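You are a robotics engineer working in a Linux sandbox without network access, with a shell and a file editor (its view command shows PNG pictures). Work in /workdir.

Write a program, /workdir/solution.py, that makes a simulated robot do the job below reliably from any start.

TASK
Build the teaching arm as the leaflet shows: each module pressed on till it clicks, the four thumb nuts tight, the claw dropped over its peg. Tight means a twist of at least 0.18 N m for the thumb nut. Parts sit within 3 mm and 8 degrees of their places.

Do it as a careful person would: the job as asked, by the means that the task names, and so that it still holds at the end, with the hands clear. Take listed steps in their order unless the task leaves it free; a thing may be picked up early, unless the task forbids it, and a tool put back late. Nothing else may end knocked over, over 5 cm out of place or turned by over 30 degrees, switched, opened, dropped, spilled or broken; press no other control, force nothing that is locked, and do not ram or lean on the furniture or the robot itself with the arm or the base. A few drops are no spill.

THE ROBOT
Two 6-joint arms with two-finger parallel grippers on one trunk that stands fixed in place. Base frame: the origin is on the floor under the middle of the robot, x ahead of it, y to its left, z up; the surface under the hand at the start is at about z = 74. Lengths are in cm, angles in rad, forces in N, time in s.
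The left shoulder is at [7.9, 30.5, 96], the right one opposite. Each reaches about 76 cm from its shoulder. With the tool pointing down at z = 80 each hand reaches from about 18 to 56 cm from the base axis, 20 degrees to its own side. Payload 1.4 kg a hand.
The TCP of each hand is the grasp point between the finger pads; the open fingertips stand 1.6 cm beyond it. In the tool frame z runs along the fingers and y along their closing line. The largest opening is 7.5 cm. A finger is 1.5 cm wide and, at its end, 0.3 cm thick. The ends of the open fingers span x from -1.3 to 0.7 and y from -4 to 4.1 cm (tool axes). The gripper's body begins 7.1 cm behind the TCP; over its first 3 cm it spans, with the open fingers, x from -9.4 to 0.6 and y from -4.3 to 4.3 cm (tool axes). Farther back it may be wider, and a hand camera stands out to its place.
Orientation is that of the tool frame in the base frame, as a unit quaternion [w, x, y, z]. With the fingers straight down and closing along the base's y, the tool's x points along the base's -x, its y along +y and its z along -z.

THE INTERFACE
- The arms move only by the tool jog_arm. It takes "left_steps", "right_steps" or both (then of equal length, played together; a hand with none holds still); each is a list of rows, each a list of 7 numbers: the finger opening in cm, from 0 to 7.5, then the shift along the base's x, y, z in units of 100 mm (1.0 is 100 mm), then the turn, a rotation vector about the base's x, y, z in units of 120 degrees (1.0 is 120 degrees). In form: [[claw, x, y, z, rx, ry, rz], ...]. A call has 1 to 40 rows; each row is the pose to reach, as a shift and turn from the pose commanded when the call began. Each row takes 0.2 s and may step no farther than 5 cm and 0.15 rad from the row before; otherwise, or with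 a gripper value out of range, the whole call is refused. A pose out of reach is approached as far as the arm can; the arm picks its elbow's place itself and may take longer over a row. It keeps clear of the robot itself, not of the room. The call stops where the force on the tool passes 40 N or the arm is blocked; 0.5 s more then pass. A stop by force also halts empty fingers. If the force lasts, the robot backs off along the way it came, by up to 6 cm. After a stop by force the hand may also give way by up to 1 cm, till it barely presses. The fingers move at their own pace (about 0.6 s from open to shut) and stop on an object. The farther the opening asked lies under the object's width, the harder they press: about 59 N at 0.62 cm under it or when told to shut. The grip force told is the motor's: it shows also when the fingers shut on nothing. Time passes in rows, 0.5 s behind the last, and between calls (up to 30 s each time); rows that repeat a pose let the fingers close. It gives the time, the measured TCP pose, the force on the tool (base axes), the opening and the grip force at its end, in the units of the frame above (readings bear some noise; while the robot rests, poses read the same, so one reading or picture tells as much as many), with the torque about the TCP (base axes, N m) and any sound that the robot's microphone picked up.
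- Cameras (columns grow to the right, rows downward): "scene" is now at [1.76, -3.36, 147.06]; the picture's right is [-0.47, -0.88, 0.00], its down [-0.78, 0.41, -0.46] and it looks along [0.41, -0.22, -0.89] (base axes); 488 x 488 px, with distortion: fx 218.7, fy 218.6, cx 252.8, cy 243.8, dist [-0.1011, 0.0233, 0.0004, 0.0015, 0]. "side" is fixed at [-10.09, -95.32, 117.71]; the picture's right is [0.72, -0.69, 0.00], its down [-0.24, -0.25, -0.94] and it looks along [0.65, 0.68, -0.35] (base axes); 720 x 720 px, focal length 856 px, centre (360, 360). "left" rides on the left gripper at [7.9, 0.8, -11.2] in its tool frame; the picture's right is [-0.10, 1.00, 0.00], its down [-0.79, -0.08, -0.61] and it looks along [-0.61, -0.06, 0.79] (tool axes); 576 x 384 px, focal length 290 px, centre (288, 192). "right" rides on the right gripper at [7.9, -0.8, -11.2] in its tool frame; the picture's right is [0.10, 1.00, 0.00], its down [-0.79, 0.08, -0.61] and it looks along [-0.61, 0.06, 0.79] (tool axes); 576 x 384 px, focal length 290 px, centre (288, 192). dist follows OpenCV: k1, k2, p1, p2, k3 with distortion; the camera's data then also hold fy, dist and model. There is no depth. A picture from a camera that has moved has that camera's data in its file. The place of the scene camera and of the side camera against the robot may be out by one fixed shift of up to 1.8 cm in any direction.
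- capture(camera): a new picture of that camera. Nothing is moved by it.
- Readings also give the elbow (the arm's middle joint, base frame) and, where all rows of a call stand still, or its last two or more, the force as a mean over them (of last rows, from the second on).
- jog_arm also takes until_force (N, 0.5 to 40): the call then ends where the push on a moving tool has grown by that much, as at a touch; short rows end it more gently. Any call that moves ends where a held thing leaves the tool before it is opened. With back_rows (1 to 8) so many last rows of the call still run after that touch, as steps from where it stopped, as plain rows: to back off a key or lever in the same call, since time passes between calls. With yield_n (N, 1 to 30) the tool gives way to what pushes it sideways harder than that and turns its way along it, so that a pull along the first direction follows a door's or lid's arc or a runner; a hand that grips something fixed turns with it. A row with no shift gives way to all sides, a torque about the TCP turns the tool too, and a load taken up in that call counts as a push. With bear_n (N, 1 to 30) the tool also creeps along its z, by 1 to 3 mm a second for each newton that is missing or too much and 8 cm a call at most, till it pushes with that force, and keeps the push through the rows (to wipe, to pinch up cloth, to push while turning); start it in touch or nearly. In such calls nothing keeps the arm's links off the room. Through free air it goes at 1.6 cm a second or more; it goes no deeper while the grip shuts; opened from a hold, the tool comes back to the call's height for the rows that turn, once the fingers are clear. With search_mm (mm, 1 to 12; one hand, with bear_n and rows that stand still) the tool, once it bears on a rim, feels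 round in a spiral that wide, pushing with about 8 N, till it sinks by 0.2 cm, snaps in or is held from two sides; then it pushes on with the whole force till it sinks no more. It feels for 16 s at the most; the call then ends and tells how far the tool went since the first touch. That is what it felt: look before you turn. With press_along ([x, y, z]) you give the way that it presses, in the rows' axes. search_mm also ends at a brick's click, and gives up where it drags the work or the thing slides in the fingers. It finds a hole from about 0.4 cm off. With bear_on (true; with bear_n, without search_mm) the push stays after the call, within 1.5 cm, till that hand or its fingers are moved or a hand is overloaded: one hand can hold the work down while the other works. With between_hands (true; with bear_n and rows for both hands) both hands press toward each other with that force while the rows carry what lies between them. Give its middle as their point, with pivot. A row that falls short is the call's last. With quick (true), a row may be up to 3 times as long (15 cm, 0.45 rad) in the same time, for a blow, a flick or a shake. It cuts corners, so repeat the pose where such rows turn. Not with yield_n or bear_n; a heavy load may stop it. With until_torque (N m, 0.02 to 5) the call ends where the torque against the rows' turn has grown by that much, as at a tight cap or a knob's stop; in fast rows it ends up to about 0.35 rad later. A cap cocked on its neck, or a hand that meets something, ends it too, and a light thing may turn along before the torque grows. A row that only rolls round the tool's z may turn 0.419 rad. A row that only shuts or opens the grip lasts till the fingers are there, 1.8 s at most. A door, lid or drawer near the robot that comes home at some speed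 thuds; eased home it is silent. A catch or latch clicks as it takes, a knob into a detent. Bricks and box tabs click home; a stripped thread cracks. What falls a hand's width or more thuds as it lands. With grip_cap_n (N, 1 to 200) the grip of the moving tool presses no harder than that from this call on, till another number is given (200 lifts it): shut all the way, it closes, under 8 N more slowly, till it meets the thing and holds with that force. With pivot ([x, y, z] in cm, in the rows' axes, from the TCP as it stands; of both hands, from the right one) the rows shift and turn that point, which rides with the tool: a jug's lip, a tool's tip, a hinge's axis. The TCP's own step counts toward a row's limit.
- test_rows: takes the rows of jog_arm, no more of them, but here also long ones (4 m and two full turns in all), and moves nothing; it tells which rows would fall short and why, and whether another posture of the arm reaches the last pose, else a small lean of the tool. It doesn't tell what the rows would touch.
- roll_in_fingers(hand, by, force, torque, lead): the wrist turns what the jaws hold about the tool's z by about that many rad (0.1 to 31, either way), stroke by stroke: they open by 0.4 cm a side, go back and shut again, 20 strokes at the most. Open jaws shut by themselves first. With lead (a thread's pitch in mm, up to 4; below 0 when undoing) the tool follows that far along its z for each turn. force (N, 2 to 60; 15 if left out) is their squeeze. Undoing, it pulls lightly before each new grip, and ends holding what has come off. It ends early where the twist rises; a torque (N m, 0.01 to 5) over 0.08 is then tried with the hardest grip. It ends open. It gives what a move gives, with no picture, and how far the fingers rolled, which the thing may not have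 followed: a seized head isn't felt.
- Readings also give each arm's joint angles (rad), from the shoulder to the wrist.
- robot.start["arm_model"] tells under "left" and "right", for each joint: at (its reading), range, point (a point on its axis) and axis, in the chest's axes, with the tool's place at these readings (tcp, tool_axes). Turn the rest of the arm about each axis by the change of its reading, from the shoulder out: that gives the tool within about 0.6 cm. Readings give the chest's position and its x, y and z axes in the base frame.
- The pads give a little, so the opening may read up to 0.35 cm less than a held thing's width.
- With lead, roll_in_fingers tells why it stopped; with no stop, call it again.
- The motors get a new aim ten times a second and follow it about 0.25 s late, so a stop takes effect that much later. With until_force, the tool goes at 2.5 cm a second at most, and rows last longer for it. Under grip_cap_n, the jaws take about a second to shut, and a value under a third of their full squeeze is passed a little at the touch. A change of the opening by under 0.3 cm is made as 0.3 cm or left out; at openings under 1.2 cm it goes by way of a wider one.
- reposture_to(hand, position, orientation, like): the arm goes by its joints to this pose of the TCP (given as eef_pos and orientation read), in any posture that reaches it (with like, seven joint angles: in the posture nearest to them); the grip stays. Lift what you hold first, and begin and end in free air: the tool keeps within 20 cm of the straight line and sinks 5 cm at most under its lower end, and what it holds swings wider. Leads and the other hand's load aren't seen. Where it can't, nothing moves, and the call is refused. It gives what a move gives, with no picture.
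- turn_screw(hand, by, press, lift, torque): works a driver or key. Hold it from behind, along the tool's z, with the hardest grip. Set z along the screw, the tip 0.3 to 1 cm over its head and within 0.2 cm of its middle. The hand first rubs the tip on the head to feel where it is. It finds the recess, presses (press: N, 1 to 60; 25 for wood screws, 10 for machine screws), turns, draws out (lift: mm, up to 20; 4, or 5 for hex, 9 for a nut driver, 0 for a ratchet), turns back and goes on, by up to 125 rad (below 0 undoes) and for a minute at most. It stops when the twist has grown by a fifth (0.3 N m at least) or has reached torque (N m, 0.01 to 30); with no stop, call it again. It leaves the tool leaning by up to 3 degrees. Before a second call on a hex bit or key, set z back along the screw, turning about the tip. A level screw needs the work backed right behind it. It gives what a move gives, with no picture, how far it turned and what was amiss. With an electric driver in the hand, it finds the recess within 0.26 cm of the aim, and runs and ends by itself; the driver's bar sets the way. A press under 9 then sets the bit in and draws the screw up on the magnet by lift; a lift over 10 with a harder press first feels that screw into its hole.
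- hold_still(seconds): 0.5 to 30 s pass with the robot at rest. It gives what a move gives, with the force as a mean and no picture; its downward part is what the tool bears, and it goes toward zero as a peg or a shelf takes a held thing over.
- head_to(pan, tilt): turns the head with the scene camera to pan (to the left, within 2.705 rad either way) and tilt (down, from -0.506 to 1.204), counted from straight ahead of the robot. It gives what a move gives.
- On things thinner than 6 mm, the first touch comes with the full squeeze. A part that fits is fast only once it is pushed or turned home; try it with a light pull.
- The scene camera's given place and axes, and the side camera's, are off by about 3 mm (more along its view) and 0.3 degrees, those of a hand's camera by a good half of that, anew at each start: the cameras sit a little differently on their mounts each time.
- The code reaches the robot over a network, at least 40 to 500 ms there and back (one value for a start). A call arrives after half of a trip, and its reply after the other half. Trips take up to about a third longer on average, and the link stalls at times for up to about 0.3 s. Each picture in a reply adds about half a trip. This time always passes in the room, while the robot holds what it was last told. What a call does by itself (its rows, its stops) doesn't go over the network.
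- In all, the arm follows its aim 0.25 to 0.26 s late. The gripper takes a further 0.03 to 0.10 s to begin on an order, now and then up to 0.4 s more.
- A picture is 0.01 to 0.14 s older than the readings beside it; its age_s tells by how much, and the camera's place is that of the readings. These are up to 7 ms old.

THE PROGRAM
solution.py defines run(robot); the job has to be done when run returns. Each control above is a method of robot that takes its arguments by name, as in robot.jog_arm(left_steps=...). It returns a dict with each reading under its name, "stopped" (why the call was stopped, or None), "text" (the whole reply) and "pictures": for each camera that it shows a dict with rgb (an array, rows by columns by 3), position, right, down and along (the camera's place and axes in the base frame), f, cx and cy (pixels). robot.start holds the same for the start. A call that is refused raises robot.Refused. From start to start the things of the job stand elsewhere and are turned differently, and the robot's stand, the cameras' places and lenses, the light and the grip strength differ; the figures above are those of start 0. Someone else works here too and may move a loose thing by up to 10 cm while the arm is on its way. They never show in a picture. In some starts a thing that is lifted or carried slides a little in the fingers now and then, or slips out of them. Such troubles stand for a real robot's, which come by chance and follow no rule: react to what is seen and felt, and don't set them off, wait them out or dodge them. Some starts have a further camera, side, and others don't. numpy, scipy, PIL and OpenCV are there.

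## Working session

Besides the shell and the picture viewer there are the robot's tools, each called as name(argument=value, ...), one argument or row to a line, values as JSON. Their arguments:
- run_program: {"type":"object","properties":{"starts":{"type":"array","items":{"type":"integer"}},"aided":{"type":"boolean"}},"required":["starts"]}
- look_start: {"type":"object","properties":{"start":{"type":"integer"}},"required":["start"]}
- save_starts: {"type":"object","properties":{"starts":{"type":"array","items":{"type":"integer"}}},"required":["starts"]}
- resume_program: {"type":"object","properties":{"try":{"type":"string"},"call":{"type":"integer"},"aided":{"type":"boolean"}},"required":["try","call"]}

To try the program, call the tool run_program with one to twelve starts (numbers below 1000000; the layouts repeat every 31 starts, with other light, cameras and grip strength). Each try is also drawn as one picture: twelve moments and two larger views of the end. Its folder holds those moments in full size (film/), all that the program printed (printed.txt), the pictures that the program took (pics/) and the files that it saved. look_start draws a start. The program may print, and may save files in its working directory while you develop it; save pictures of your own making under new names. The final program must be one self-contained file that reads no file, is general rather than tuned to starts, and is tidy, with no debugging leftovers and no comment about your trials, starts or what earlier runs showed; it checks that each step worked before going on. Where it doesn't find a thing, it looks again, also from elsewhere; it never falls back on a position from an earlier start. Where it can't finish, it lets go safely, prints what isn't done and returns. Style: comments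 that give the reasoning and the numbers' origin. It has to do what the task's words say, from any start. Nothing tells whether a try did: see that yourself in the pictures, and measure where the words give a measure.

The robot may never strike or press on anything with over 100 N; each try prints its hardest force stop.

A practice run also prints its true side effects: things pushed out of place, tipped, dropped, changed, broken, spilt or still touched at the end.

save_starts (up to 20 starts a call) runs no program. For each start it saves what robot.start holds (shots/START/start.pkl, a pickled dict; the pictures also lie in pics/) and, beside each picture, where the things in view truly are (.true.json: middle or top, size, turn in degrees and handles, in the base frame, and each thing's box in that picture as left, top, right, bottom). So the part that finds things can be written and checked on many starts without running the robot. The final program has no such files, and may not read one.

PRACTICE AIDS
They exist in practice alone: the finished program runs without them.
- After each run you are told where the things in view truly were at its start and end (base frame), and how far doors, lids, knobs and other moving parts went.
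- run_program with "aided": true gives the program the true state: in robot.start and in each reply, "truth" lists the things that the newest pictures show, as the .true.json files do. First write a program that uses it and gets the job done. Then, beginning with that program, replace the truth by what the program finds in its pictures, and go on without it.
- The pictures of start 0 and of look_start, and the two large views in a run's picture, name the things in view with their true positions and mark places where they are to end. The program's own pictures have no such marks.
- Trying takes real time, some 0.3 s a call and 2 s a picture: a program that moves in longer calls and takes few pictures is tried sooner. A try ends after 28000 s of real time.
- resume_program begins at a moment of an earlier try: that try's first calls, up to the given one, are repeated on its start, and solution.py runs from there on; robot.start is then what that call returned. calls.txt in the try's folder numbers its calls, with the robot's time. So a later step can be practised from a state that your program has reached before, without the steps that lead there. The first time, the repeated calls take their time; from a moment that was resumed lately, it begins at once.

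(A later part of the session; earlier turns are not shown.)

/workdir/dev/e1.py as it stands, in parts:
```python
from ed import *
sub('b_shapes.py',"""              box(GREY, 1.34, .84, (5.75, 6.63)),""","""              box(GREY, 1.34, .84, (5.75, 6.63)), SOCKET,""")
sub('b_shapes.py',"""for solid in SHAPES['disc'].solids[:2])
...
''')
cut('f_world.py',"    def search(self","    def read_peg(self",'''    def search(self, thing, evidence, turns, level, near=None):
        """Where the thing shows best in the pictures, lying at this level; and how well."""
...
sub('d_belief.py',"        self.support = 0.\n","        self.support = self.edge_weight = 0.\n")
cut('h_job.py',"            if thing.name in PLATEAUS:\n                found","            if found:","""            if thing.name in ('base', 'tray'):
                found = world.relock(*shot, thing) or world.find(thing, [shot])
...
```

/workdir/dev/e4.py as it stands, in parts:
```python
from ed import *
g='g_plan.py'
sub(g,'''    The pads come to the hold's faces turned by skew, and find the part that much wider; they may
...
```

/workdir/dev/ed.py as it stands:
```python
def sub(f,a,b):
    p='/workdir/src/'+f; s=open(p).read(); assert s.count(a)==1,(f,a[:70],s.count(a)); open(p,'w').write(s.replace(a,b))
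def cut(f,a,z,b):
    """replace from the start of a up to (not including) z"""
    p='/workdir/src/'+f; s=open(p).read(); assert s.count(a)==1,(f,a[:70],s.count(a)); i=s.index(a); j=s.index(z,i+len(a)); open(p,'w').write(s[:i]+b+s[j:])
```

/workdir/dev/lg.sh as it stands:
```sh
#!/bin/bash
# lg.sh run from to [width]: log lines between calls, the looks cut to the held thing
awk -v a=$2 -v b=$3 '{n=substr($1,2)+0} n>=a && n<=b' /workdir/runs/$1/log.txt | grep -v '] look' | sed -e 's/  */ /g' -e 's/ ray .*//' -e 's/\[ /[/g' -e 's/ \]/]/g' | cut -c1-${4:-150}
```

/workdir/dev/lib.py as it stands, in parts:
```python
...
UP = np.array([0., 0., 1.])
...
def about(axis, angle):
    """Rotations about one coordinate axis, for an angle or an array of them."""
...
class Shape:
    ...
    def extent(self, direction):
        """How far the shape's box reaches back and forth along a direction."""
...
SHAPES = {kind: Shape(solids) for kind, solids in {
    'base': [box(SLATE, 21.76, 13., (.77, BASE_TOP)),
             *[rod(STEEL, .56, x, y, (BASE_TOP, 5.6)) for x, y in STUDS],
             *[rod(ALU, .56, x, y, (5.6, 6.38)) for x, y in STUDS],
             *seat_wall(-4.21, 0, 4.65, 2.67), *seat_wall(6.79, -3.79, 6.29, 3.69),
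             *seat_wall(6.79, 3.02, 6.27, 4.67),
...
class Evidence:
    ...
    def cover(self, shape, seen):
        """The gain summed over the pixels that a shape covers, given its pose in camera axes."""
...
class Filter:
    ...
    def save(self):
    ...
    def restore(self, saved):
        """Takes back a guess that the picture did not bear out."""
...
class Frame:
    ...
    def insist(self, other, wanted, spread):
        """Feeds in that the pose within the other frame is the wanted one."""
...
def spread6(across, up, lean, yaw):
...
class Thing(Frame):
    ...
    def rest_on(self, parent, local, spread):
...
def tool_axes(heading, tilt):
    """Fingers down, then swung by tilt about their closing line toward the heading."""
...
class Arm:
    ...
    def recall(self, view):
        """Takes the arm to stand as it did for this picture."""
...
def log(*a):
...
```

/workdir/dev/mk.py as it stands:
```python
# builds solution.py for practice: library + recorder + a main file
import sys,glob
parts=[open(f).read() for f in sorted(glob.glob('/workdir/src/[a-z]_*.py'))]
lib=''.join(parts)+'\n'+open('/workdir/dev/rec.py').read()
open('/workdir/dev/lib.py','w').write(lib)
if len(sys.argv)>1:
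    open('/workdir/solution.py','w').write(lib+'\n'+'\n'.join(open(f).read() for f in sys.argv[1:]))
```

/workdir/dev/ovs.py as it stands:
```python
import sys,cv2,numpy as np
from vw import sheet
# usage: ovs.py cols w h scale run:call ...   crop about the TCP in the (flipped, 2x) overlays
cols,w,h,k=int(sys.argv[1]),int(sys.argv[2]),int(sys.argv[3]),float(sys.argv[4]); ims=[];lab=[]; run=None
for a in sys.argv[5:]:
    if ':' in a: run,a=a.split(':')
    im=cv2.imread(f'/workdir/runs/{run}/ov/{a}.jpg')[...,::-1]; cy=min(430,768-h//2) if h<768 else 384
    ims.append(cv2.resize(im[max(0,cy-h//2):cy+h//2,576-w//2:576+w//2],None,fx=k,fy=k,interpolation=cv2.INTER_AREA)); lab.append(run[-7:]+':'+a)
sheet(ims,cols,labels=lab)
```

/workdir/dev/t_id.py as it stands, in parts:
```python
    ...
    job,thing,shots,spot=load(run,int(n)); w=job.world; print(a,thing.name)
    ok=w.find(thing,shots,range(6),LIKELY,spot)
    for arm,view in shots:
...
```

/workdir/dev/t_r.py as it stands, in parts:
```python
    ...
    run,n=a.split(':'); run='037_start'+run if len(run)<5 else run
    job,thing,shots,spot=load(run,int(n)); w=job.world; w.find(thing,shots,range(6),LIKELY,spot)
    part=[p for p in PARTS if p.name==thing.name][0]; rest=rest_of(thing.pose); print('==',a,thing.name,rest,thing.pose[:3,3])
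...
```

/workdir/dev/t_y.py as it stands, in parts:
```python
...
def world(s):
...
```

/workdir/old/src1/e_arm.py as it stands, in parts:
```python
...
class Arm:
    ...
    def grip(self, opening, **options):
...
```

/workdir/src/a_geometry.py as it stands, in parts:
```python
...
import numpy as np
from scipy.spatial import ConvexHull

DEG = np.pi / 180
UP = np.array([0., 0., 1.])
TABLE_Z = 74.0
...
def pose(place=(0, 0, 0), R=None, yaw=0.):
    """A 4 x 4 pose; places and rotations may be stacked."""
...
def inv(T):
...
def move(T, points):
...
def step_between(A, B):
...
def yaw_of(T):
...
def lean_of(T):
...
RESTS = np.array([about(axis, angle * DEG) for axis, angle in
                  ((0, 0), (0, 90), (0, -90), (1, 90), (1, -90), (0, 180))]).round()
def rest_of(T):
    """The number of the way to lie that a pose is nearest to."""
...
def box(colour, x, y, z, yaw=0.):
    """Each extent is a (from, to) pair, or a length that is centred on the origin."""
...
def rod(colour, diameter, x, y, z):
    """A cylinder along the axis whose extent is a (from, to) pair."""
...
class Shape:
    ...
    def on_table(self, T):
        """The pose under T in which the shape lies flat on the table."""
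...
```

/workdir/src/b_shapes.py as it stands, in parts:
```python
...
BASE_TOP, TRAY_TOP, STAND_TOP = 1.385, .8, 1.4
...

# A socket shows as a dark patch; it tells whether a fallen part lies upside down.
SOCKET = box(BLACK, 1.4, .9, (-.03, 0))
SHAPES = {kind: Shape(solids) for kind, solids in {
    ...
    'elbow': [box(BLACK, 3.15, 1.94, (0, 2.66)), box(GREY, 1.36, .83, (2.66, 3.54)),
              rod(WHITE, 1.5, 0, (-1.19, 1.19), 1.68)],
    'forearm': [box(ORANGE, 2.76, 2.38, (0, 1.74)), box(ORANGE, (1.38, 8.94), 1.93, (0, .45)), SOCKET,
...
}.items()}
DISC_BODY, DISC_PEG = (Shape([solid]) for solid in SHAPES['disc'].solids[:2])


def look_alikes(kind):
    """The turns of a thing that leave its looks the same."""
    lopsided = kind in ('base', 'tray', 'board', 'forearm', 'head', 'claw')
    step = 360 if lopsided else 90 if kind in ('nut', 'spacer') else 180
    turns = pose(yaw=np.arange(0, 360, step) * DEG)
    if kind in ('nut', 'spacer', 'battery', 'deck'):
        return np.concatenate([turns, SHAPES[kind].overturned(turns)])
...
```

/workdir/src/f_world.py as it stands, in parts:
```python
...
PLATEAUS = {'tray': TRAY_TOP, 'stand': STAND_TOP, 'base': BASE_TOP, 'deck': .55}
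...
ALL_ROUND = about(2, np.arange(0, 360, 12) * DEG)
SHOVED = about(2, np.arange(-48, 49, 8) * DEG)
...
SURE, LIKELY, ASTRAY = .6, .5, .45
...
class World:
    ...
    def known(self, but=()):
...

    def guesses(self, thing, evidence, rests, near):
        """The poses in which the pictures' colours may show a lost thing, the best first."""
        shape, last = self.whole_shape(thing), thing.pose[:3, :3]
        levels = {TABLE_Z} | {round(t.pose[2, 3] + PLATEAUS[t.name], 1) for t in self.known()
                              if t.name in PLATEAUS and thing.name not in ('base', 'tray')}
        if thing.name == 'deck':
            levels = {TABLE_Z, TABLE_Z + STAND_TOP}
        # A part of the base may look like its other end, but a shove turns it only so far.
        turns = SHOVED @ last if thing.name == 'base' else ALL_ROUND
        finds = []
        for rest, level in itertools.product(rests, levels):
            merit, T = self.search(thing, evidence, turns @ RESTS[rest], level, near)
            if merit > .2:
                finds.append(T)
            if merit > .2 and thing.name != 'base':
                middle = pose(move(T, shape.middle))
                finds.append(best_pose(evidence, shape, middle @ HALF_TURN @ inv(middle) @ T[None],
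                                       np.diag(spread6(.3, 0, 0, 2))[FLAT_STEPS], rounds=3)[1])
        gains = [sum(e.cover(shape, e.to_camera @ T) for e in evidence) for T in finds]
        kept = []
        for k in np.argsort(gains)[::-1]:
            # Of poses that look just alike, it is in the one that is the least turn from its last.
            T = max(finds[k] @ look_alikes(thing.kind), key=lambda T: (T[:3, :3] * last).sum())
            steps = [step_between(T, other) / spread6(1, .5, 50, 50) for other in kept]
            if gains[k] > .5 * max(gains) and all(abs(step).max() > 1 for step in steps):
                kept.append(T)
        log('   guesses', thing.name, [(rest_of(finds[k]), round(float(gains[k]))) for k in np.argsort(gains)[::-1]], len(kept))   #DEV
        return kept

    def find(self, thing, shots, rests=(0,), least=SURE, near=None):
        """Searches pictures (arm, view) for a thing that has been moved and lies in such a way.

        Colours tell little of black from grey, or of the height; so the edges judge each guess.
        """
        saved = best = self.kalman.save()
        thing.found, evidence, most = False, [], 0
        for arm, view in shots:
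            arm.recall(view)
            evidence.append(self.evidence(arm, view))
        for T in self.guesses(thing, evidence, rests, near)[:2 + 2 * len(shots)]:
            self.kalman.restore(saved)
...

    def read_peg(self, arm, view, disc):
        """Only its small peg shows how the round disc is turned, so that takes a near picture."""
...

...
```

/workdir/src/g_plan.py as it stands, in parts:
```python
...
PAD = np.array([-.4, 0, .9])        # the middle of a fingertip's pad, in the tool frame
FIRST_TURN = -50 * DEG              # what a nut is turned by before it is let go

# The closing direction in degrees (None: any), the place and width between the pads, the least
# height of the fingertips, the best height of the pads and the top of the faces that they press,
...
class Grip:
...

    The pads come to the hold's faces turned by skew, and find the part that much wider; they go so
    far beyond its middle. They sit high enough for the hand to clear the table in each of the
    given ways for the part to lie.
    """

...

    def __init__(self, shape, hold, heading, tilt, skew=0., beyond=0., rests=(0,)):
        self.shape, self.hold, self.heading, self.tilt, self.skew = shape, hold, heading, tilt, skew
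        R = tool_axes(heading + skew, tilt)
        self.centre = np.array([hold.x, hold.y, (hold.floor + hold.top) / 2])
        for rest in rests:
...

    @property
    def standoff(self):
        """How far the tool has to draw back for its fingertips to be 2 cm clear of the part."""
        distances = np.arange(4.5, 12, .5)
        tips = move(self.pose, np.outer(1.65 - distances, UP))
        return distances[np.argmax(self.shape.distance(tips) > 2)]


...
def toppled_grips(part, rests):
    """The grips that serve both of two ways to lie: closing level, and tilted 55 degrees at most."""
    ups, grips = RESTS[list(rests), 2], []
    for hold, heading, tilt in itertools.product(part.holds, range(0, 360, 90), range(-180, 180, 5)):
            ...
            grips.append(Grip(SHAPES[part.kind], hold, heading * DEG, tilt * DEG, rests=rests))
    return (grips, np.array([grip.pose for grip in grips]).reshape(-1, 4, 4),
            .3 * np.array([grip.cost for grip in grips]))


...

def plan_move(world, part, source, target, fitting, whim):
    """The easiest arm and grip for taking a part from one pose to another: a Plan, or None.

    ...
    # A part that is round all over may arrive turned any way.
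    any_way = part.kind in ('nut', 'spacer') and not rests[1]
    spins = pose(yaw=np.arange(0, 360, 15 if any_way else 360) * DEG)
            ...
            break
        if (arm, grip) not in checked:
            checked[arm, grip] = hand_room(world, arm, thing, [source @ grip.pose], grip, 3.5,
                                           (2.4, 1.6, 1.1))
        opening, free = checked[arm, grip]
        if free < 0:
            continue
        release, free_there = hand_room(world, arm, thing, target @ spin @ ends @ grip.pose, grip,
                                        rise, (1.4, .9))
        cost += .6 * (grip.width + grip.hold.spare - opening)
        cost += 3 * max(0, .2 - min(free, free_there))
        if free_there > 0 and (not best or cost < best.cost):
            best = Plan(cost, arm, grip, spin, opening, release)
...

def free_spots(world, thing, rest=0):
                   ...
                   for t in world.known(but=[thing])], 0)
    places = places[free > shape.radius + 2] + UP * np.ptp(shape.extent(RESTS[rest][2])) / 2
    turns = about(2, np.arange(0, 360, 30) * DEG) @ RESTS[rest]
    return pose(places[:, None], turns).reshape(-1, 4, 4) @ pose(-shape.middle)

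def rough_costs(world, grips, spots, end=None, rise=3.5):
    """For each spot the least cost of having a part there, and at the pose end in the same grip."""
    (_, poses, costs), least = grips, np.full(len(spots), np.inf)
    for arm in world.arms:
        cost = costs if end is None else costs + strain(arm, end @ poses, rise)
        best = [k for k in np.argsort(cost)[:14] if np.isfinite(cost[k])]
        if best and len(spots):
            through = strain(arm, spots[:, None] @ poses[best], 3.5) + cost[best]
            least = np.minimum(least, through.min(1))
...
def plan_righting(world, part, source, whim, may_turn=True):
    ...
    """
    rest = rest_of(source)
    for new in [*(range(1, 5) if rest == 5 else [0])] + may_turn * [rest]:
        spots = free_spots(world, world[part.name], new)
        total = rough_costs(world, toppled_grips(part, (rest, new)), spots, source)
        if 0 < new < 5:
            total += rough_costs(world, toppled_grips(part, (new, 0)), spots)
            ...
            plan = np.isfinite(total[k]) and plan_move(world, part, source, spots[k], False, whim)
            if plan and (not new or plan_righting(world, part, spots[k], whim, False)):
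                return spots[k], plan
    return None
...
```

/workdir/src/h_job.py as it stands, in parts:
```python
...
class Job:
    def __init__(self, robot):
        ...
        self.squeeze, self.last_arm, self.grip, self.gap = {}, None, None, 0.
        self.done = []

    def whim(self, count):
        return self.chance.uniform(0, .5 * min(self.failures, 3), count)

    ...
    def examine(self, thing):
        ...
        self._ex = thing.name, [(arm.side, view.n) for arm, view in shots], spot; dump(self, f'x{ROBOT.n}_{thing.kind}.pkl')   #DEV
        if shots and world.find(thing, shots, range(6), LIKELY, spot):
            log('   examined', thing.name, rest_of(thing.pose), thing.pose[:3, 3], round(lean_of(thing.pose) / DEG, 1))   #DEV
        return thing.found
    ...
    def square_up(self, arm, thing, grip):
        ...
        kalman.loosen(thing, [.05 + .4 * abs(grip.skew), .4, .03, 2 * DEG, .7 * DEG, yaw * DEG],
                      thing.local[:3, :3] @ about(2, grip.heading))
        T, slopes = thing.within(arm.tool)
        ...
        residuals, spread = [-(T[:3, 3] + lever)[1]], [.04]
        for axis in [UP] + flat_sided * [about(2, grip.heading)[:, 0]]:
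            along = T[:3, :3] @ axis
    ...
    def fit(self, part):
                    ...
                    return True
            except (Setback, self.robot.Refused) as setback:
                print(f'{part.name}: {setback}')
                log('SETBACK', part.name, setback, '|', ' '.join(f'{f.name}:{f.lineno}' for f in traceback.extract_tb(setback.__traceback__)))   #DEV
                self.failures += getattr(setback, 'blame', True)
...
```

```bash
cd /workdir/dev; cat > e2.py <<'EOF'
from ed import *
sub('b_shapes.py',"""# A socket shows as a dark patch; it tells whether a fallen part lies upside down.
SOCKET = box(BLACK, 1.4, .9, (-.03, 0))""","""# The rim of its socket tells which way round a fallen part lies.
SOCKET = box(ANY, 1.4, .9, (-.03, 0))""")
sub('b_shapes.py',"rod(WHITE, 1.5, 0, (-1.19, 1.19), 1.68)],","rod(WHITE, 1.5, 0, (-1.19, 1.19), 1.68), SOCKET],")
cut('f_world.py',"    def guesses(self","    def read_peg(self",'''    def guesses(self, thing, evidence, rests, near):
        """The poses in which the pictures' colours may show a lost thing that lies flat."""
        shape = self.whole_shape(thing)
        levels = {TABLE_Z} | {round(t.pose[2, 3] + PLATEAUS[t.name], 1) for t in self.known()
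                              if t.name in PLATEAUS and thing.name not in ('base', 'tray')}
        if thing.name == 'deck':
            levels = {TABLE_Z, TABLE_Z + STAND_TOP}
        # A part of the base may look like its other end, but a shove turns it only so far.
        turns = SHOVED @ thing.pose[:3, :3] if thing.name == 'base' else ALL_ROUND
        for rest, level in itertools.product(rests, levels):
            merit, T = self.search(thing, evidence, turns @ RESTS[rest], level, near)
            if merit > .2:
                yield T
                middle = pose(move(T, shape.middle))
                for quarter in range(1, 4) if thing.name != 'base' else []:
                    turned = middle @ pose(yaw=quarter * np.pi / 2) @ inv(middle) @ T[None]
                    yield best_pose(evidence, shape, turned,
                                    np.diag(spread6(.3, 0, 0, 2))[FLAT_STEPS], rounds=3)[1]

    @staticmethod
    def propped_guesses(thing, evidence, near):
        """As guesses, for a thing that leans on another at any angle."""
        shape, chance = thing.shape, np.random.default_rng(0)
        for _ in range(12):
            turns = Rotation.random(1500, chance).as_matrix()
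            poses = pose(near + .4 * chance.normal(size=(1500, 3)), turns) @ pose(-shape.middle)
            _, T = best_pose(evidence, shape, poses, np.diag(spread6(.4, .4, 12, 12)), rounds=7)
            near = (near + move(T, shape.middle)) / 2
            yield T

    @staticmethod
    def shortlist(thing, shape, evidence, poses):
        """The guesses that cover the most of the thing's colours, each only once."""
        gains = [sum(e.cover(shape, e.to_camera @ T) for e in evidence) for T in poses]
        kept = []
        for k in np.argsort(gains)[::-1]:
            # Of poses that look just alike, it is in the one that is the least turn from its last.
            T = max(poses[k] @ look_alikes(thing.kind), key=lambda T: (T * thing.pose)[:3, :3].sum())
            steps = [step_between(T, other) / spread6(1, .5, 15, 50) for other in kept]
            if gains[k] > .5 * max(gains) and all(abs(step).max() > 1 for step in steps):
                kept.append(T)
        return kept[:1 + 3 * len(evidence)]

    def find(self, thing, shots, rests=(0,), least=SURE, near=None, propped=False):
        """Searches pictures (arm, view) for a thing that has been moved and lies in such a way.

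        Colours tell little of black from grey, or of the height; so the edges judge each guess.
        """
        saved = best = self.kalman.save()
        thing.found, evidence, most = False, [], (0, 0)
        for arm, view in shots:
            arm.recall(view)
            evidence.append(self.evidence(arm, view))
        poses = list(self.guesses(thing, evidence, rests, near))
        poses += self.propped_guesses(thing, evidence, near) if propped else []
        for T in self.shortlist(thing, self.whole_shape(thing), evidence, poses):
            self.kalman.restore(saved)
            level = len(shots) == 1 and lean_of(T) < .1 and T[2, 3] < TABLE_Z + .1
            thing.rest_on(None, T, spread6(1, .05, .5, 6) if level else spread6(.6, .35, 5, 6))
            verdict = self.weigh(thing, shots, evidence)
            if verdict > most:
                best, most = self.kalman.save(), verdict
        found = most[1] >= least
        self.kalman.restore(best if found else saved)
        if found and lean_of(thing.pose) < 5 * DEG and thing.pose[2, 3] < TABLE_Z + .25:
            thing.insist(None, thing.shape.on_table(thing.pose), spread6(9, .05, .5, 90))
        return found

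    def weigh(self, thing, shots, evidence):
        """Fits a guess to the pictures; returns a score to compare it by, and its mean support."""
        for arm, view in shots[1:]:
            arm.recall(view)
            self.study(arm, view)
        shown, edges, colours = [], 0, 0
        for (arm, view), e in zip(shots, evidence):
            arm.recall(view)
            supports = self.study(arm, view)
            shown.append(self.shown(thing, supports))
            edges += sum((supports[t] - ASTRAY) * t.edge_weight
                         for t in self.family(thing) if t in supports)
            colours += e.cover(self.whole_shape(thing), inv(arm.camera.pose) @ thing.pose)
        support = sum(shown) / max(1, np.count_nonzero(shown))
        log('   trial', thing.name, rest_of(thing.pose), thing.pose[:3, 3], round(yaw_of(thing.pose @ pose(R=RESTS[rest_of(thing.pose)].T)) / DEG), 'lean %.0f' % (np.arccos((RESTS[:, 2] @ thing.pose[2, :3]).max()) / DEG), 'support %.2f edges %.1f colours %.0f' % (support, edges, colours))   #DEV
        # For a true guess the colours' sum is some forty times that of the edges.
        return edges + colours / 40, support

''')
sub('a_geometry.py',"from scipy.spatial import ConvexHull\n","from scipy.spatial import ConvexHull\nfrom scipy.spatial.transform import Rotation\n")
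sub('h_job.py',"""        if shots and world.find(thing, shots, range(6), LIKELY, spot):
            log(""","""        if shots and not world.find(thing, shots, range(6), .68, spot):
            world.find(thing, shots, range(6), LIKELY, spot, propped=thing.kind not in ROUND)
        if thing.found:   #DEV
            log(""")
sub('b_shapes.py',"""def look_alikes(kind):""","""ROUND = ('nut', 'spacer')


def look_alikes(kind):""")
sub('b_shapes.py',"90 if kind in ('nut', 'spacer') else","90 if kind in ROUND else")
sub('b_shapes.py',"if kind in ('nut', 'spacer', 'battery', 'deck'):","if kind in (*ROUND, 'battery', 'deck'):")
sub('b_shapes.py',"""solids[:2])


ROUND""","""solids[:2])
ROUND""")
sub('g_plan.py',"any_way = part.kind in ('nut', 'spacer') and","any_way = part.kind in ROUND and")
EOF
python e2.py; python mk.py; sed -i 's/ok=w.find(thing,shots,range(6),LIKELY,spot)/t0=time.time(); ok=w.find(thing,shots,range(6),.68,spot) or print("PROPPED") or w.find(thing,shots,range(6),LIKELY,spot,thing.kind not in ROUND); print("  ->",rest_of(thing.pose),thing.pose[:3,3],round(time.time()-t0,1))/' t_id.py;  python t_id.py 303:120 303:130 306:90 301:42
```

```text
303:120 elbow
   trial elbow 4 [53.13 28.55 76.44] -59 lean 2 support 0.50 edges 5.7 colours 1824
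   trial elbow 4 [53.36 28.76 76.23] -61 lean 6 support 0.49 edges 4.3 colours 1943
   trial elbow 0 [52.93 29.99 74.68] -51 lean 4 support 0.43 edges -3.0 colours 1764
   trial elbow 0 [53.25 29.98 73.79] -52 lean 7 support 0.35 edges -12.4 colours 1499
   trial elbow 4 [52.13 31.25 75.68] 121 lean 2 support 0.40 edges -7.3 colours 1542
   trial elbow 3 [52.52 31.6  76.65] -64 lean 3 support 0.38 edges -9.7 colours 631
   trial elbow 5 [52.32 29.96 77.98] 119 lean 6 support 0.49 edges 4.8 colours 1362
   trial elbow 5 [52.32 30.06 78.35] 118 lean 4 support 0.48 edges 4.2 colours 1342
   trial elbow 4 [53.44 30.05 76.76] 29 lean 5 support 0.45 edges -0.3 colours 1188
   trial elbow 4 [51.19 28.74 76.47] -152 lean 2 support 0.51 edges 6.9 colours 1242
PROPPED
   trial elbow 4 [53.96 29.24 76.63] -44 lean 39 support 0.80 edges 58.3 colours 2754
   trial elbow 4 [54.   29.23 76.62] -44 lean 39 support 0.80 edges 57.9 colours 2753
   trial elbow 4 [53.13 28.55 76.44] -59 lean 2 support 0.50 edges 5.7 colours 1824
   trial elbow 0 [53.89 30.5  74.72] -51 lean 32 support 0.44 edges 0.9 colours 1939
   trial elbow 4 [53.36 28.76 76.23] -61 lean 6 support 0.49 edges 4.3 colours 1943
   trial elbow 0 [52.93 29.99 74.68] -51 lean 4 support 0.43 edges -3.0 colours 1764
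   trial elbow 0 [53.25 29.98 73.79] -52 lean 7 support 0.35 edges -12.4 colours 1499
   trial elbow 4 [52.13 31.25 75.68] 121 lean 2 support 0.40 edges -7.3 colours 1542
   trial elbow 3 [52.52 31.6  76.65] -64 lean 3 support 0.38 edges -9.7 colours 631
   trial elbow 5 [52.32 29.96 77.98] 119 lean 6 support 0.49 edges 4.8 colours 1362
  -> 4 [53.96 29.24 76.63] 42.0
303:130 elbow
   trial elbow 4 [52.96 28.37 76.69] -62 lean 7 support 0.53 edges 11.7 colours 1724
   trial elbow 4 [53.07 28.58 76.34] -67 lean 4 support 0.51 edges 8.5 colours 1869
   trial elbow 0 [52.75 29.95 74.83] -57 lean 0 support 0.41 edges -6.0 colours 1736
   trial elbow 0 [53.05 30.09 74.03] -51 lean 0 support 0.39 edges -9.0 colours 1454
   trial elbow 4 [52.04 31.38 76.97] 115 lean 6 support 0.43 edges -2.3 colours 1453
   trial elbow 4 [53.17 31.21 75.53] 108 lean 7 support 0.41 edges -4.3 colours 1013
   trial elbow 5 [52.94 30.01 77.36] 131 lean 3 support 0.46 edges 2.1 colours 1238
   trial elbow 5 [52.49 30.06 77.93] 134 lean 7 support 0.47 edges 2.6 colours 1368
   trial elbow 4 [53.46 30.   76.66] 29 lean 2 support 0.48 edges 3.8 colours 1181
   trial elbow 4 [50.97 28.79 76.85] -157 lean 1 support 0.51 edges 7.5 colours 1141
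PROPPED
   trial elbow 4 [54.   29.27 76.59] -43 lean 39 support 0.78 edges 53.0 colours 2746
   trial elbow 4 [54.03 29.25 76.55] -43 lean 39 support 0.77 edges 53.0 colours 2740
   trial elbow 4 [52.96 28.37 76.69] -62 lean 7 support 0.53 edges 11.7 colours 1724
   trial elbow 0 [53.54 29.42 74.55] -73 lean 42 support 0.38 edges -12.6 colours 1671
   trial elbow 4 [53.07 28.58 76.34] -67 lean 4 support 0.51 edges 8.5 colours 1869
   trial elbow 0 [52.75 29.95 74.83] -57 lean 0 support 0.41 edges -6.0 colours 1736
   trial elbow 0 [53.05 30.09 74.03] -51 lean 0 support 0.39 edges -9.0 colours 1454
   trial elbow 4 [52.04 31.38 76.97] 115 lean 6 support 0.43 edges -2.3 colours 1453
   trial elbow 4 [53.17 31.21 75.53] 108 lean 7 support 0.41 edges -4.3 colours 1013
   trial elbow 5 [52.94 30.01 77.36] 131 lean 3 support 0.46 edges 2.1 colours 1238
  -> 4 [54.   29.27 76.59] 38.0
306:90 elbow
   trial elbow 1 [63.89 34.99 75.21] -98 lean 1 support 0.81 edges 59.6 colours 2635
   trial elbow 1 [62.04 33.64 75.25] 171 lean 1 support 0.59 edges 20.5 colours 2237
   trial elbow 1 [62.83 36.66 75.07] -18 lean 5 support 0.54 edges 15.7 colours 2012
   trial elbow 1 [61.19 35.35 75.22] 83 lean 3 support 0.65 edges 30.6 colours 1530
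  -> 1 [63.89 34.99 75.21] 4.4
301:42 head
   trial head 2 [57.43 33.74 75.29] -124 lean 1 support 0.83 edges 55.7 colours 1945
   trial head 0 [58.37 33.05 74.15] -124 lean 2 support 0.77 edges 46.4 colours 1892
   trial head 1 [59.34 32.39 75.26] -126 lean 1 support 0.74 edges 40.0 colours 1889
   trial head 2 [57.66 32.15 75.29] -36 lean 1 support 0.68 edges 31.1 colours 1585
   trial head 1 [59.06 34.05 75.28] -35 lean 1 support 0.70 edges 30.6 colours 1565
   trial head 5 [58.43 33.08 76.52] -124 lean 1 support 0.67 edges 34.1 colours 1609
   trial head 2 [59.36 32.41 75.27] 55 lean 1 support 0.75 edges 38.2 colours 1590
   trial head 0 [58.4  33.09 74.15] 56 lean 1 support 0.70 edges 33.2 colours 1523
   trial head 3 [57.66 32.12 75.43] 55 lean 3 support 0.74 edges 36.2 colours 1640
   trial head 3 [59.05 34.03 75.29] -126 lean 3 support 0.76 edges 37.2 colours 1561
  -> 2 [57.43 33.74 75.29] 10.3
```

View /workdir/v/a.png

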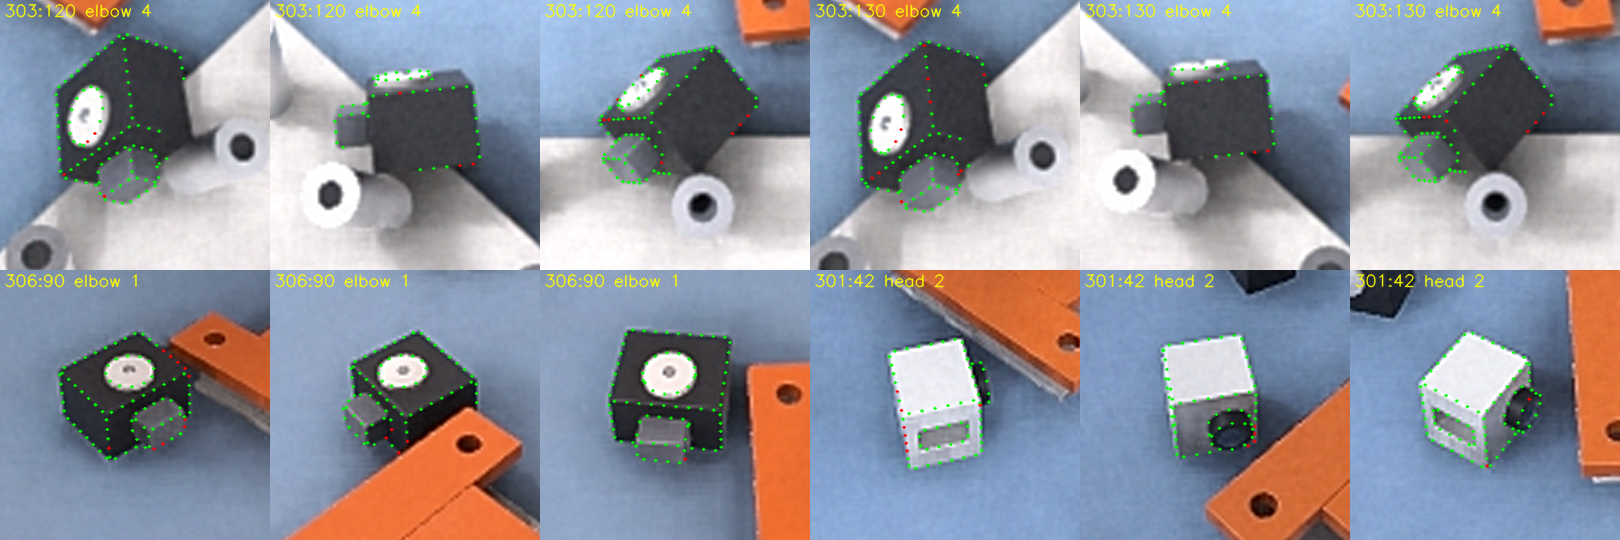

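```bash
cd /workdir/dev; cat > e3.py <<'EOF'
from ed import *
sub('g_plan.py',"""    far beyond its middle. They sit high enough for the hand to clear the table in each of the
    given ways for the part to lie.
""","""    far beyond its middle. They sit high enough for the hand to clear the table in each of the
    given ways for the part to lie. Rolled by a quarter turn, they close on its top and bottom.
""")
sub('g_plan.py',"skew=0., beyond=0., rests=(0,)):","skew=0., beyond=0., rests=(0,), roll=0.):")
sub('g_plan.py',"""        R = tool_axes(heading + skew, tilt)
""","""        self.faces = about(2, heading) @ about(0, roll)         # its y is the closing line
        R = tool_axes(heading + skew, tilt) @ about(2, roll)
""")
cut('g_plan.py',"    ups, grips = RESTS[list(rests), 2], []","    return (grips, np.array","""    shape, ups, grips = SHAPES[part.kind], RESTS[list(rests), 2], []
    ways = [(hold, heading, tilt, 0) for hold in part.holds for heading in range(0, 360, 90)
            for tilt in range(-180, 180, 5) if hold.closing is None or (heading - hold.closing) % 180]
    end_to_end = Hold(0, 0, 0, shape.high[2], 0, 0, shape.high[2], 1.)
    ways += [(end_to_end, heading, 90, roll) for heading in range(0, 360, 5) for roll in (-90, 90)]
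    for hold, *angles in ways:
        heading, tilt, roll = np.radians(angles)
        R = tool_axes(heading, tilt) @ about(2, roll)
        if abs(ups @ R[:, 1]).max() < .1 and (ups @ R[:, 2]).max() < -.57:
            grips.append(Grip(shape, hold, heading, tilt, rests=rests, roll=roll))
""")
sub('g_plan.py',"""        if (arm, grip) not in checked:
            checked[arm, grip] = hand_room(world, arm, thing, [source @ grip.pose], grip, 3.5,
                                           (2.4, 1.6, 1.1))
        opening, free = checked[arm, grip]
        if free < 0:
            continue
""","""        if (arm, grip) not in checked:
            checked[arm, grip] = room_to_pick(world, arm, thing, source, grip)
        opening, free = checked[arm, grip]
        if free < BRUSH:
            continue
""")
sub('g_plan.py',"""        cost += 3 * max(0, .2 - min(free, free_there))
""","""        cost += 3 * max(0, .2 - min(free, free_there)) + (free < 0) * (4 - 20 * free)
""")
sub('g_plan.py',"""def plan_move(world""",'''def room_to_pick(world, arm, thing, source, grip):
    return hand_room(world, arm, thing, [source @ grip.pose], grip, 3.5, (2.4, 1.6, 1.1))


def plan_move(world''')
sub('g_plan.py',"""FIRST_TURN = -50 * DEG              # what a nut is turned by before it is let go
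""","""FIRST_TURN = -50 * DEG              # what a nut is turned by before it is let go
BRUSH = -.35                        # as a last resort, a finger may nudge a neighbour this far
""")
sub('g_plan.py',"""    places = places[free > shape.radius + 2] + UP * np.ptp(shape.extent(RESTS[rest][2])) / 2
""","""    places = places[free > min(shape.radius + 2, free.max() - 1)]
    places += UP * np.ptp(shape.extent(RESTS[rest][2])) / 2
""")
sub('g_plan.py',"def rough_costs(world, grips, spots, end=None, rise=3.5):","def rough_costs(world, grips, spots, end=None, rise=3.5, usable=lambda arm, grip: True):")
sub('g_plan.py',"""    (_, poses, costs), least = grips, np.full(len(spots), np.inf)
""","""    (grips, poses, costs), least = grips, np.full(len(spots), np.inf)
""")
sub('g_plan.py',"""        best = [k for k in np.argsort(cost)[:14] if np.isfinite(cost[k])]
        if best and len(spots):
""","""        best = [k for k in np.argsort(cost) if np.isfinite(cost[k]) and usable(arm, grips[k])][:14]
        if best:
""")
cut('g_plan.py',"    rest = rest_of(source)\n    for new in","        if 0 < new < 5:","""    thing, rest = world[part.name], rest_of(source)
    news = [*(range(1, 5) if rest == 5 else [0])] + may_turn * [rest]
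    for least, new in itertools.product((0, BRUSH) if may_turn else (.1,), news):
        spots = free_spots(world, thing, new)
        total = rough_costs(world, toppled_grips(part, (rest, new)), spots, source, usable=lambda
                            arm, grip: room_to_pick(world, arm, thing, source, grip)[1] > least)
""")
sub('h_job.py',"""                      thing.local[:3, :3] @ about(2, grip.heading))""","""                      thing.local[:3, :3] @ grip.faces)""")
sub('h_job.py',"for axis in [UP] + flat_sided * [about(2, grip.heading)[:, 0]]:","for axis in grip.faces.T[[2, 0] if flat_sided else [2]]:")
sub('h_job.py',"""            except (Setback, self.robot.Refused) as setback:
                print(f'{part.name}: {setback}')
""","""            except self.troubles as setback:
                print(f'{part.name}: {setback}')
""")
sub('h_job.py',"""        except (Setback, self.robot.Refused) as setback:
            print(setback)
        self.finish()""","""        except self.troubles as setback:
            print(setback)
            log(traceback.format_exc())   #DEV
        self.finish()""")
sub('h_job.py',"""            except (Setback, self.robot.Refused) as setback:
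                print(setback)
        missing""","""            except self.troubles as setback:
                print(setback)
        missing""")
sub('h_job.py',"""        self.done = []
""","""        self.done = []
        # Sums on a picture or a plan that has nothing in it raise the last two.
        self.troubles = Setback, robot.Refused, ValueError, IndexError
""")
EOF
python e3.py; python mk.py; grep -n "def persistent_id" -A3 rec.py | head -3; sed -i 's/job,thing,shots,spot=load(run,int(n)); w=job.world; w.find(thing,shots,range(6),LIKELY,spot)/job,thing,shots,spot=load(run,int(n)); w=job.world; w.find(thing,shots,range(6),.68,spot) or w.find(thing,shots,range(6),LIKELY,spot,True)/' t_r.py; python t_r.py 304:165 306:74 307:150 309:89 311:40 303:120 | cut -c1-200
```

```text
17:    def persistent_id(s,o):
18-        if isinstance(o,type) and globals().get(o.__name__) is o: return ('cls',o.__name__)
19-        if type(o).__name__ in('Recorder','Replay'): return ('robot',)
== 304:165 shoulder 3 [ 51.16 -23.93  76.09]
(3, 0) 10 reachable 2 free 1 [('r', 180, -55, 0.75), ('r', 0, 55, -1.0)]
(3, 3) 92 reachable 52 free 25 [('r', 0, 100, 1.16), ('r', 0, 105, 1.14), ('r', 180, -75, 1.14), ('r', 0, 95, 1.13), ('r', 180, -80, 1.13), ('r', 0, 110, 1.11)]
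  plan (3, array([ 53.  , -31.71]), 'right', np.float64(1.3)) 2.8
  plan (0, array([ 57. , -29.6]), 'right', np.float64(1.6)) 2.9
== 306:74 elbow 1 [63.9  35.02 75.19]
(1, 0) 10 reachable 5 free 0 [('l', 90, -50, -0.26), ('l', 90, -55, -0.27), ('l', 90, -45, -0.28), ('l', 90, -35, -1.19), ('l', 90, -40, -1.27)]
(1, 1) 92 reachable 8 free 0 [('l', 90, -60, -0.28), ('l', 90, -65, -0.32), ('l', 90, -55, -0.33), ('l', 90, -70, -0.36), ('l', 90, -50, -0.96), ('l', 90, -35, -1.17)]
  plan (0, array([33.  , 31.86]), 'left', np.float64(13.3)) 0.5
== 307:150 elbow 3 [63.84 32.97 75.56]
(3, 0) 10 reachable 0 free 0 []
(3, 3) 92 reachable 17 free 2 [('l', 35, 90, 0.28), ('l', 30, 90, 0.22), ('l', 0, 130, -0.02), ('l', 180, -140, -0.09), ('l', 0, 135, -0.14), ('l', 0, 140, -0.19)]
  plan (3, array([38.52, -9.84]), 'left', np.float64(0.6)) 0.5
  plan (0, array([ 33.  , -22.71]), 'right', np.float64(0.8)) 0.6
== 309:89 nut 1 2 [43.02 22.32 75.2 ]
(2, 0) 10 reachable 0 free 0 []
(2, 2) 92 reachable 60 free 27 [('l', 135, 90, 0.48), ('l', 130, 90, 0.39), ('l', 60, 90, 0.33), ('l', 95, 90, 0.31), ('l', 100, 90, 0.31), ('l', 65, 90, 0.29)]
  plan (2, array([33.31, 16.66]), 'left', np.float64(1.1)) 1.2
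  plan (0, array([ 33.  , -27.87]), 'right', np.float64(0.5)) 1.4
== 311:40 shoulder 2 [ 56.28 -33.58  75.38]
(2, 0) 10 reachable 10 free 1 [('r', 270, -55, 0.05), ('r', 270, -50, -0.02), ('r', 270, -45, -0.18), ('r', 90, 55, -1.16), ('r', 270, -40, -1.25), ('r', 90, 40, -1.39)]
(2, 2) 92 reachable 34 free 12 [('r', 90, 90, 0.78), ('r', 85, 90, 0.73), ('r', 80, 90, 0.68), ('r', 75, 90, 0.64), ('r', 70, 90, 0.61), ('r', 65, 90, 0.58)]
  plan (0, array([ 33.  , -25.42]), 'right', np.float64(8.3)) 0.4
== 303:120 elbow 4 [53.96 29.24 76.63]
(4, 0) 10 reachable 5 free 0 [('l', 0, -45, -0.69), ('l', 0, -55, -0.71), ('l', 0, -35, -0.71), ('l', 0, -50, -0.74), ('l', 0, -40, -0.74)]
(4, 4) 92 reachable 36 free 11 [('l', 180, 90, 0.6), ('l', 175, 90, 0.59), ('l', 170, 90, 0.58), ('l', 185, 90, 0.45), ('l', 165, 90, 0.31), ('l', 190, 90, 0.29)]
  plan (4, array([50.52, 15.73]), 'left', np.float64(1.1)) 1.1
  plan (0, array([33.  , 28.61]), 'left', np.float64(1.0)) 1.3
```

```bash
cd /workdir/dev; cat > e4.py <<'EOF'
from ed import *
cut('g_plan.py',"    for least, new in itertools.product((0, BRUSH)","        if 0 < new < 5:","""    for least, new in itertools.product((0, BRUSH) if may_turn else (.1,), news):
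        def roomy(arm, grip):
            return room_to_pick(world, arm, thing, source, grip)[1] > least

        spots = free_spots(world, thing, new)
        total = rough_costs(world, toppled_grips(part, (rest, new)), spots, source, usable=roomy)
""")
sub('g_plan.py',"""            if plan and (not new or plan_righting(world, part, spots[k], whim, False)):
""","""            if plan and (least == BRUSH or plan.cost < BRUSH_COST) and (
                    not new or plan_righting(world, part, spots[k], whim, False)):
""")
sub('g_plan.py',"(free < 0) * (4 - 20 * free)","(free < 0) * (BRUSH_COST - 20 * free)")
sub('g_plan.py',"BRUSH = -.35                        # as","BRUSH, BRUSH_COST = -.35, 5.        # as")
sub('h_job.py',"""        # Sums on a picture or a plan that has nothing in it raise the last two.
        self.troubles = Setback, robot.Refused, ValueError, IndexError
""","""
    @property
    def troubles(self):
        \"\"\"The last two come of sums on a picture or a plan that has nothing in it.\"\"\"
        return Setback, self.robot.Refused, ValueError, IndexError
""")
EOF
python e4.py; python mk.py; bash lg.sh 037_start303 184 208 150 | grep -v "trial\|guesses"; bash lg.sh 037_start300 129 134 200;  bash lg.sh 037_start311 179 182 200; bash lg.sh 037_start306 131 134 200; grep -h survey ../runs/037_start300/log.txt; python ovs.py 3 900 700 .6 037_start303:193 037_start303:197 037_start303:199 037_start300:133
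```

```text
[184 513s] examined upper 0 [57.5 -39.77 73.99] 0.2
[186 516s] approach (2.18 -0.12 -7.79|0.0 -0.4 0.3) moved (-0.01 -0.01 0.00|-0.0 -0.0 -0.0)
[188 520s] approach (0.41 0.11 -2.31|0.2 0.4 -0.3) moved (-0.01 -0.00 0.00|0.0 -0.0 -0.1)
[189 523s] gripped 2.86 54.8 [6.2 -2.3 3.6] (-0.39 0.03 -0.17|0.1 0.7 0.2)
[191 526s] relock upper 0.37 [57.26 -39.66 75.4] 0 -90
[191 526s] lifted (-0.02 -0.00 -0.01|0.0 -0.0 0.0) 0.29 2.83
[193 531s] relock upper 0.47 [52.79 -31.48 75.49] 0 -88
[193 531s] SLID (0.23 -0.09 1.26|0.6 36.0 -1.5) 0.3070604189550546 0.45974456950184817
[195 538s] down -0.1 [0.9 0.9 2.5] 2.7
[196 539s] down -0.4 [-3.7 -0.5 4.9] 2.7
[197 541s] down -0.7 [-2.2 0.5 7.6] 2.7
[199 544s] relock upper 0.32 [53.98 -31.3 74.01] 0 -95
[199 544s] SETBACK upper the upper is not where it was | fit:2591 set_on:2702 relay:2485 put_down:2477 confirm:1203
[199 544s] SEEK upper [53.37 -31.48 74.03]
[201 550s] relock upper 0.29 [50.28 -31.2 74.03] 0 -90
[207 564s] examined upper 1 [53.16 -31.34 75.42] 89.8
[207 564s] ===== righting upper 1 1
[129 261s] ##### recovered servo [32.88 30.26 74.]
[131 269s] approach (2.95 2.58 -3.37|0.3 -0.8 0.5) moved (0.00 0.00 -0.00|0.0 -0.0 -0.1)
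[133 271s] relock head 0.52 [69.94 33.16 74.03] 0 -99
[133 271s] guesses head [] 0
[133 271s] ##### SETBACK the head is not where it was | run:2710 pick:2406 confirm:1203
[179 449s] ##### recovered radio [32.82 -45.26 74.03]
[181 454s] peg -53 -95
[181 454s] approach (1.49 1.43 -4.69|0.5 -0.1 -41.2) moved (0.04 0.03 -0.00|0.1 0.1 -42.3)
[181 454s] ##### SETBACK it lies elsewhere than thought | run:2710 pick:2412
[182 459s] END []
[182 459s] real 790 cpu 238
[131 260s] ##### recovered shoulder [36.91 -0.28 74.04]
[133 265s] peg -129 -111
[133 265s] approach (2.18 -0.16 -4.59|-0.7 -0.4 18.2) moved (-0.00 0.02 0.00|-0.0 0.0 17.9)
[133 265s] ##### SETBACK it lies elsewhere than thought | run:2710 pick:2412
[20 24s] survey {'base': (0, 0.85), 'tray': (0.6, 0.87), 'deck': (0.87, 0.81), 'board': (0.32, 0.83), 'battery': (0.9, 0.85), 'radio': (0.51, 0.84), 'disc': (0.72, 0.86), 'forearm': (0.51, 0.77), 'upper': (0.37, 0.8), 'claw': (0.58, 0.85), 'shoulder': (0.52, 0.86), 'servo': (0.5, 0.85), 'elbow': (0.62, 0.84), 'head': (0.43, 0.85)}[ WARN:0@0.029] global loadsave.cpp:275 findDecoder imread_('/workdir/runs/037_start303/ov/197.jpg'): can't open/read file: check file path/integrity
Traceback (most recent call last):
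  File "/workdir/dev/ovs.py", line 7, in <module>
    im=cv2.imread(f'/workdir/runs/{run}/ov/{a}.jpg')[...,::-1]; cy=min(430,768-h//2) if h<768 else 384
       ~~~~~~~~~~~~~~~~~~~~~~~~~~~~~~~~~~~~~~~~~~~~~^^^^^^^^^^
TypeError: 'NoneType' object is not subscriptable
```

```bash
cd /workdir/dev; python ovs.py 3 900 700 .65 037_start303:188 037_start303:191 037_start303:193 037_start303:199 037_start300:131 037_start300:133; grep "look" ../runs/037_start300/log.txt | sed -n '/^\[131/,/^\[135/p' | cut -c1-150
```

```text
[131 269s] look tray:0.77 deck:0.76 elbow:0.79 head:0.65
[133 271s] look deck:0.73 elbow:0.76 head:0.44
[133 271s] look deck:0.74 elbow:0.75 head:0.52
[135 278s] look tray:0.87 deck:0.76 elbow:0.80 spacer 3:0.78 spacer 4:0.77
```

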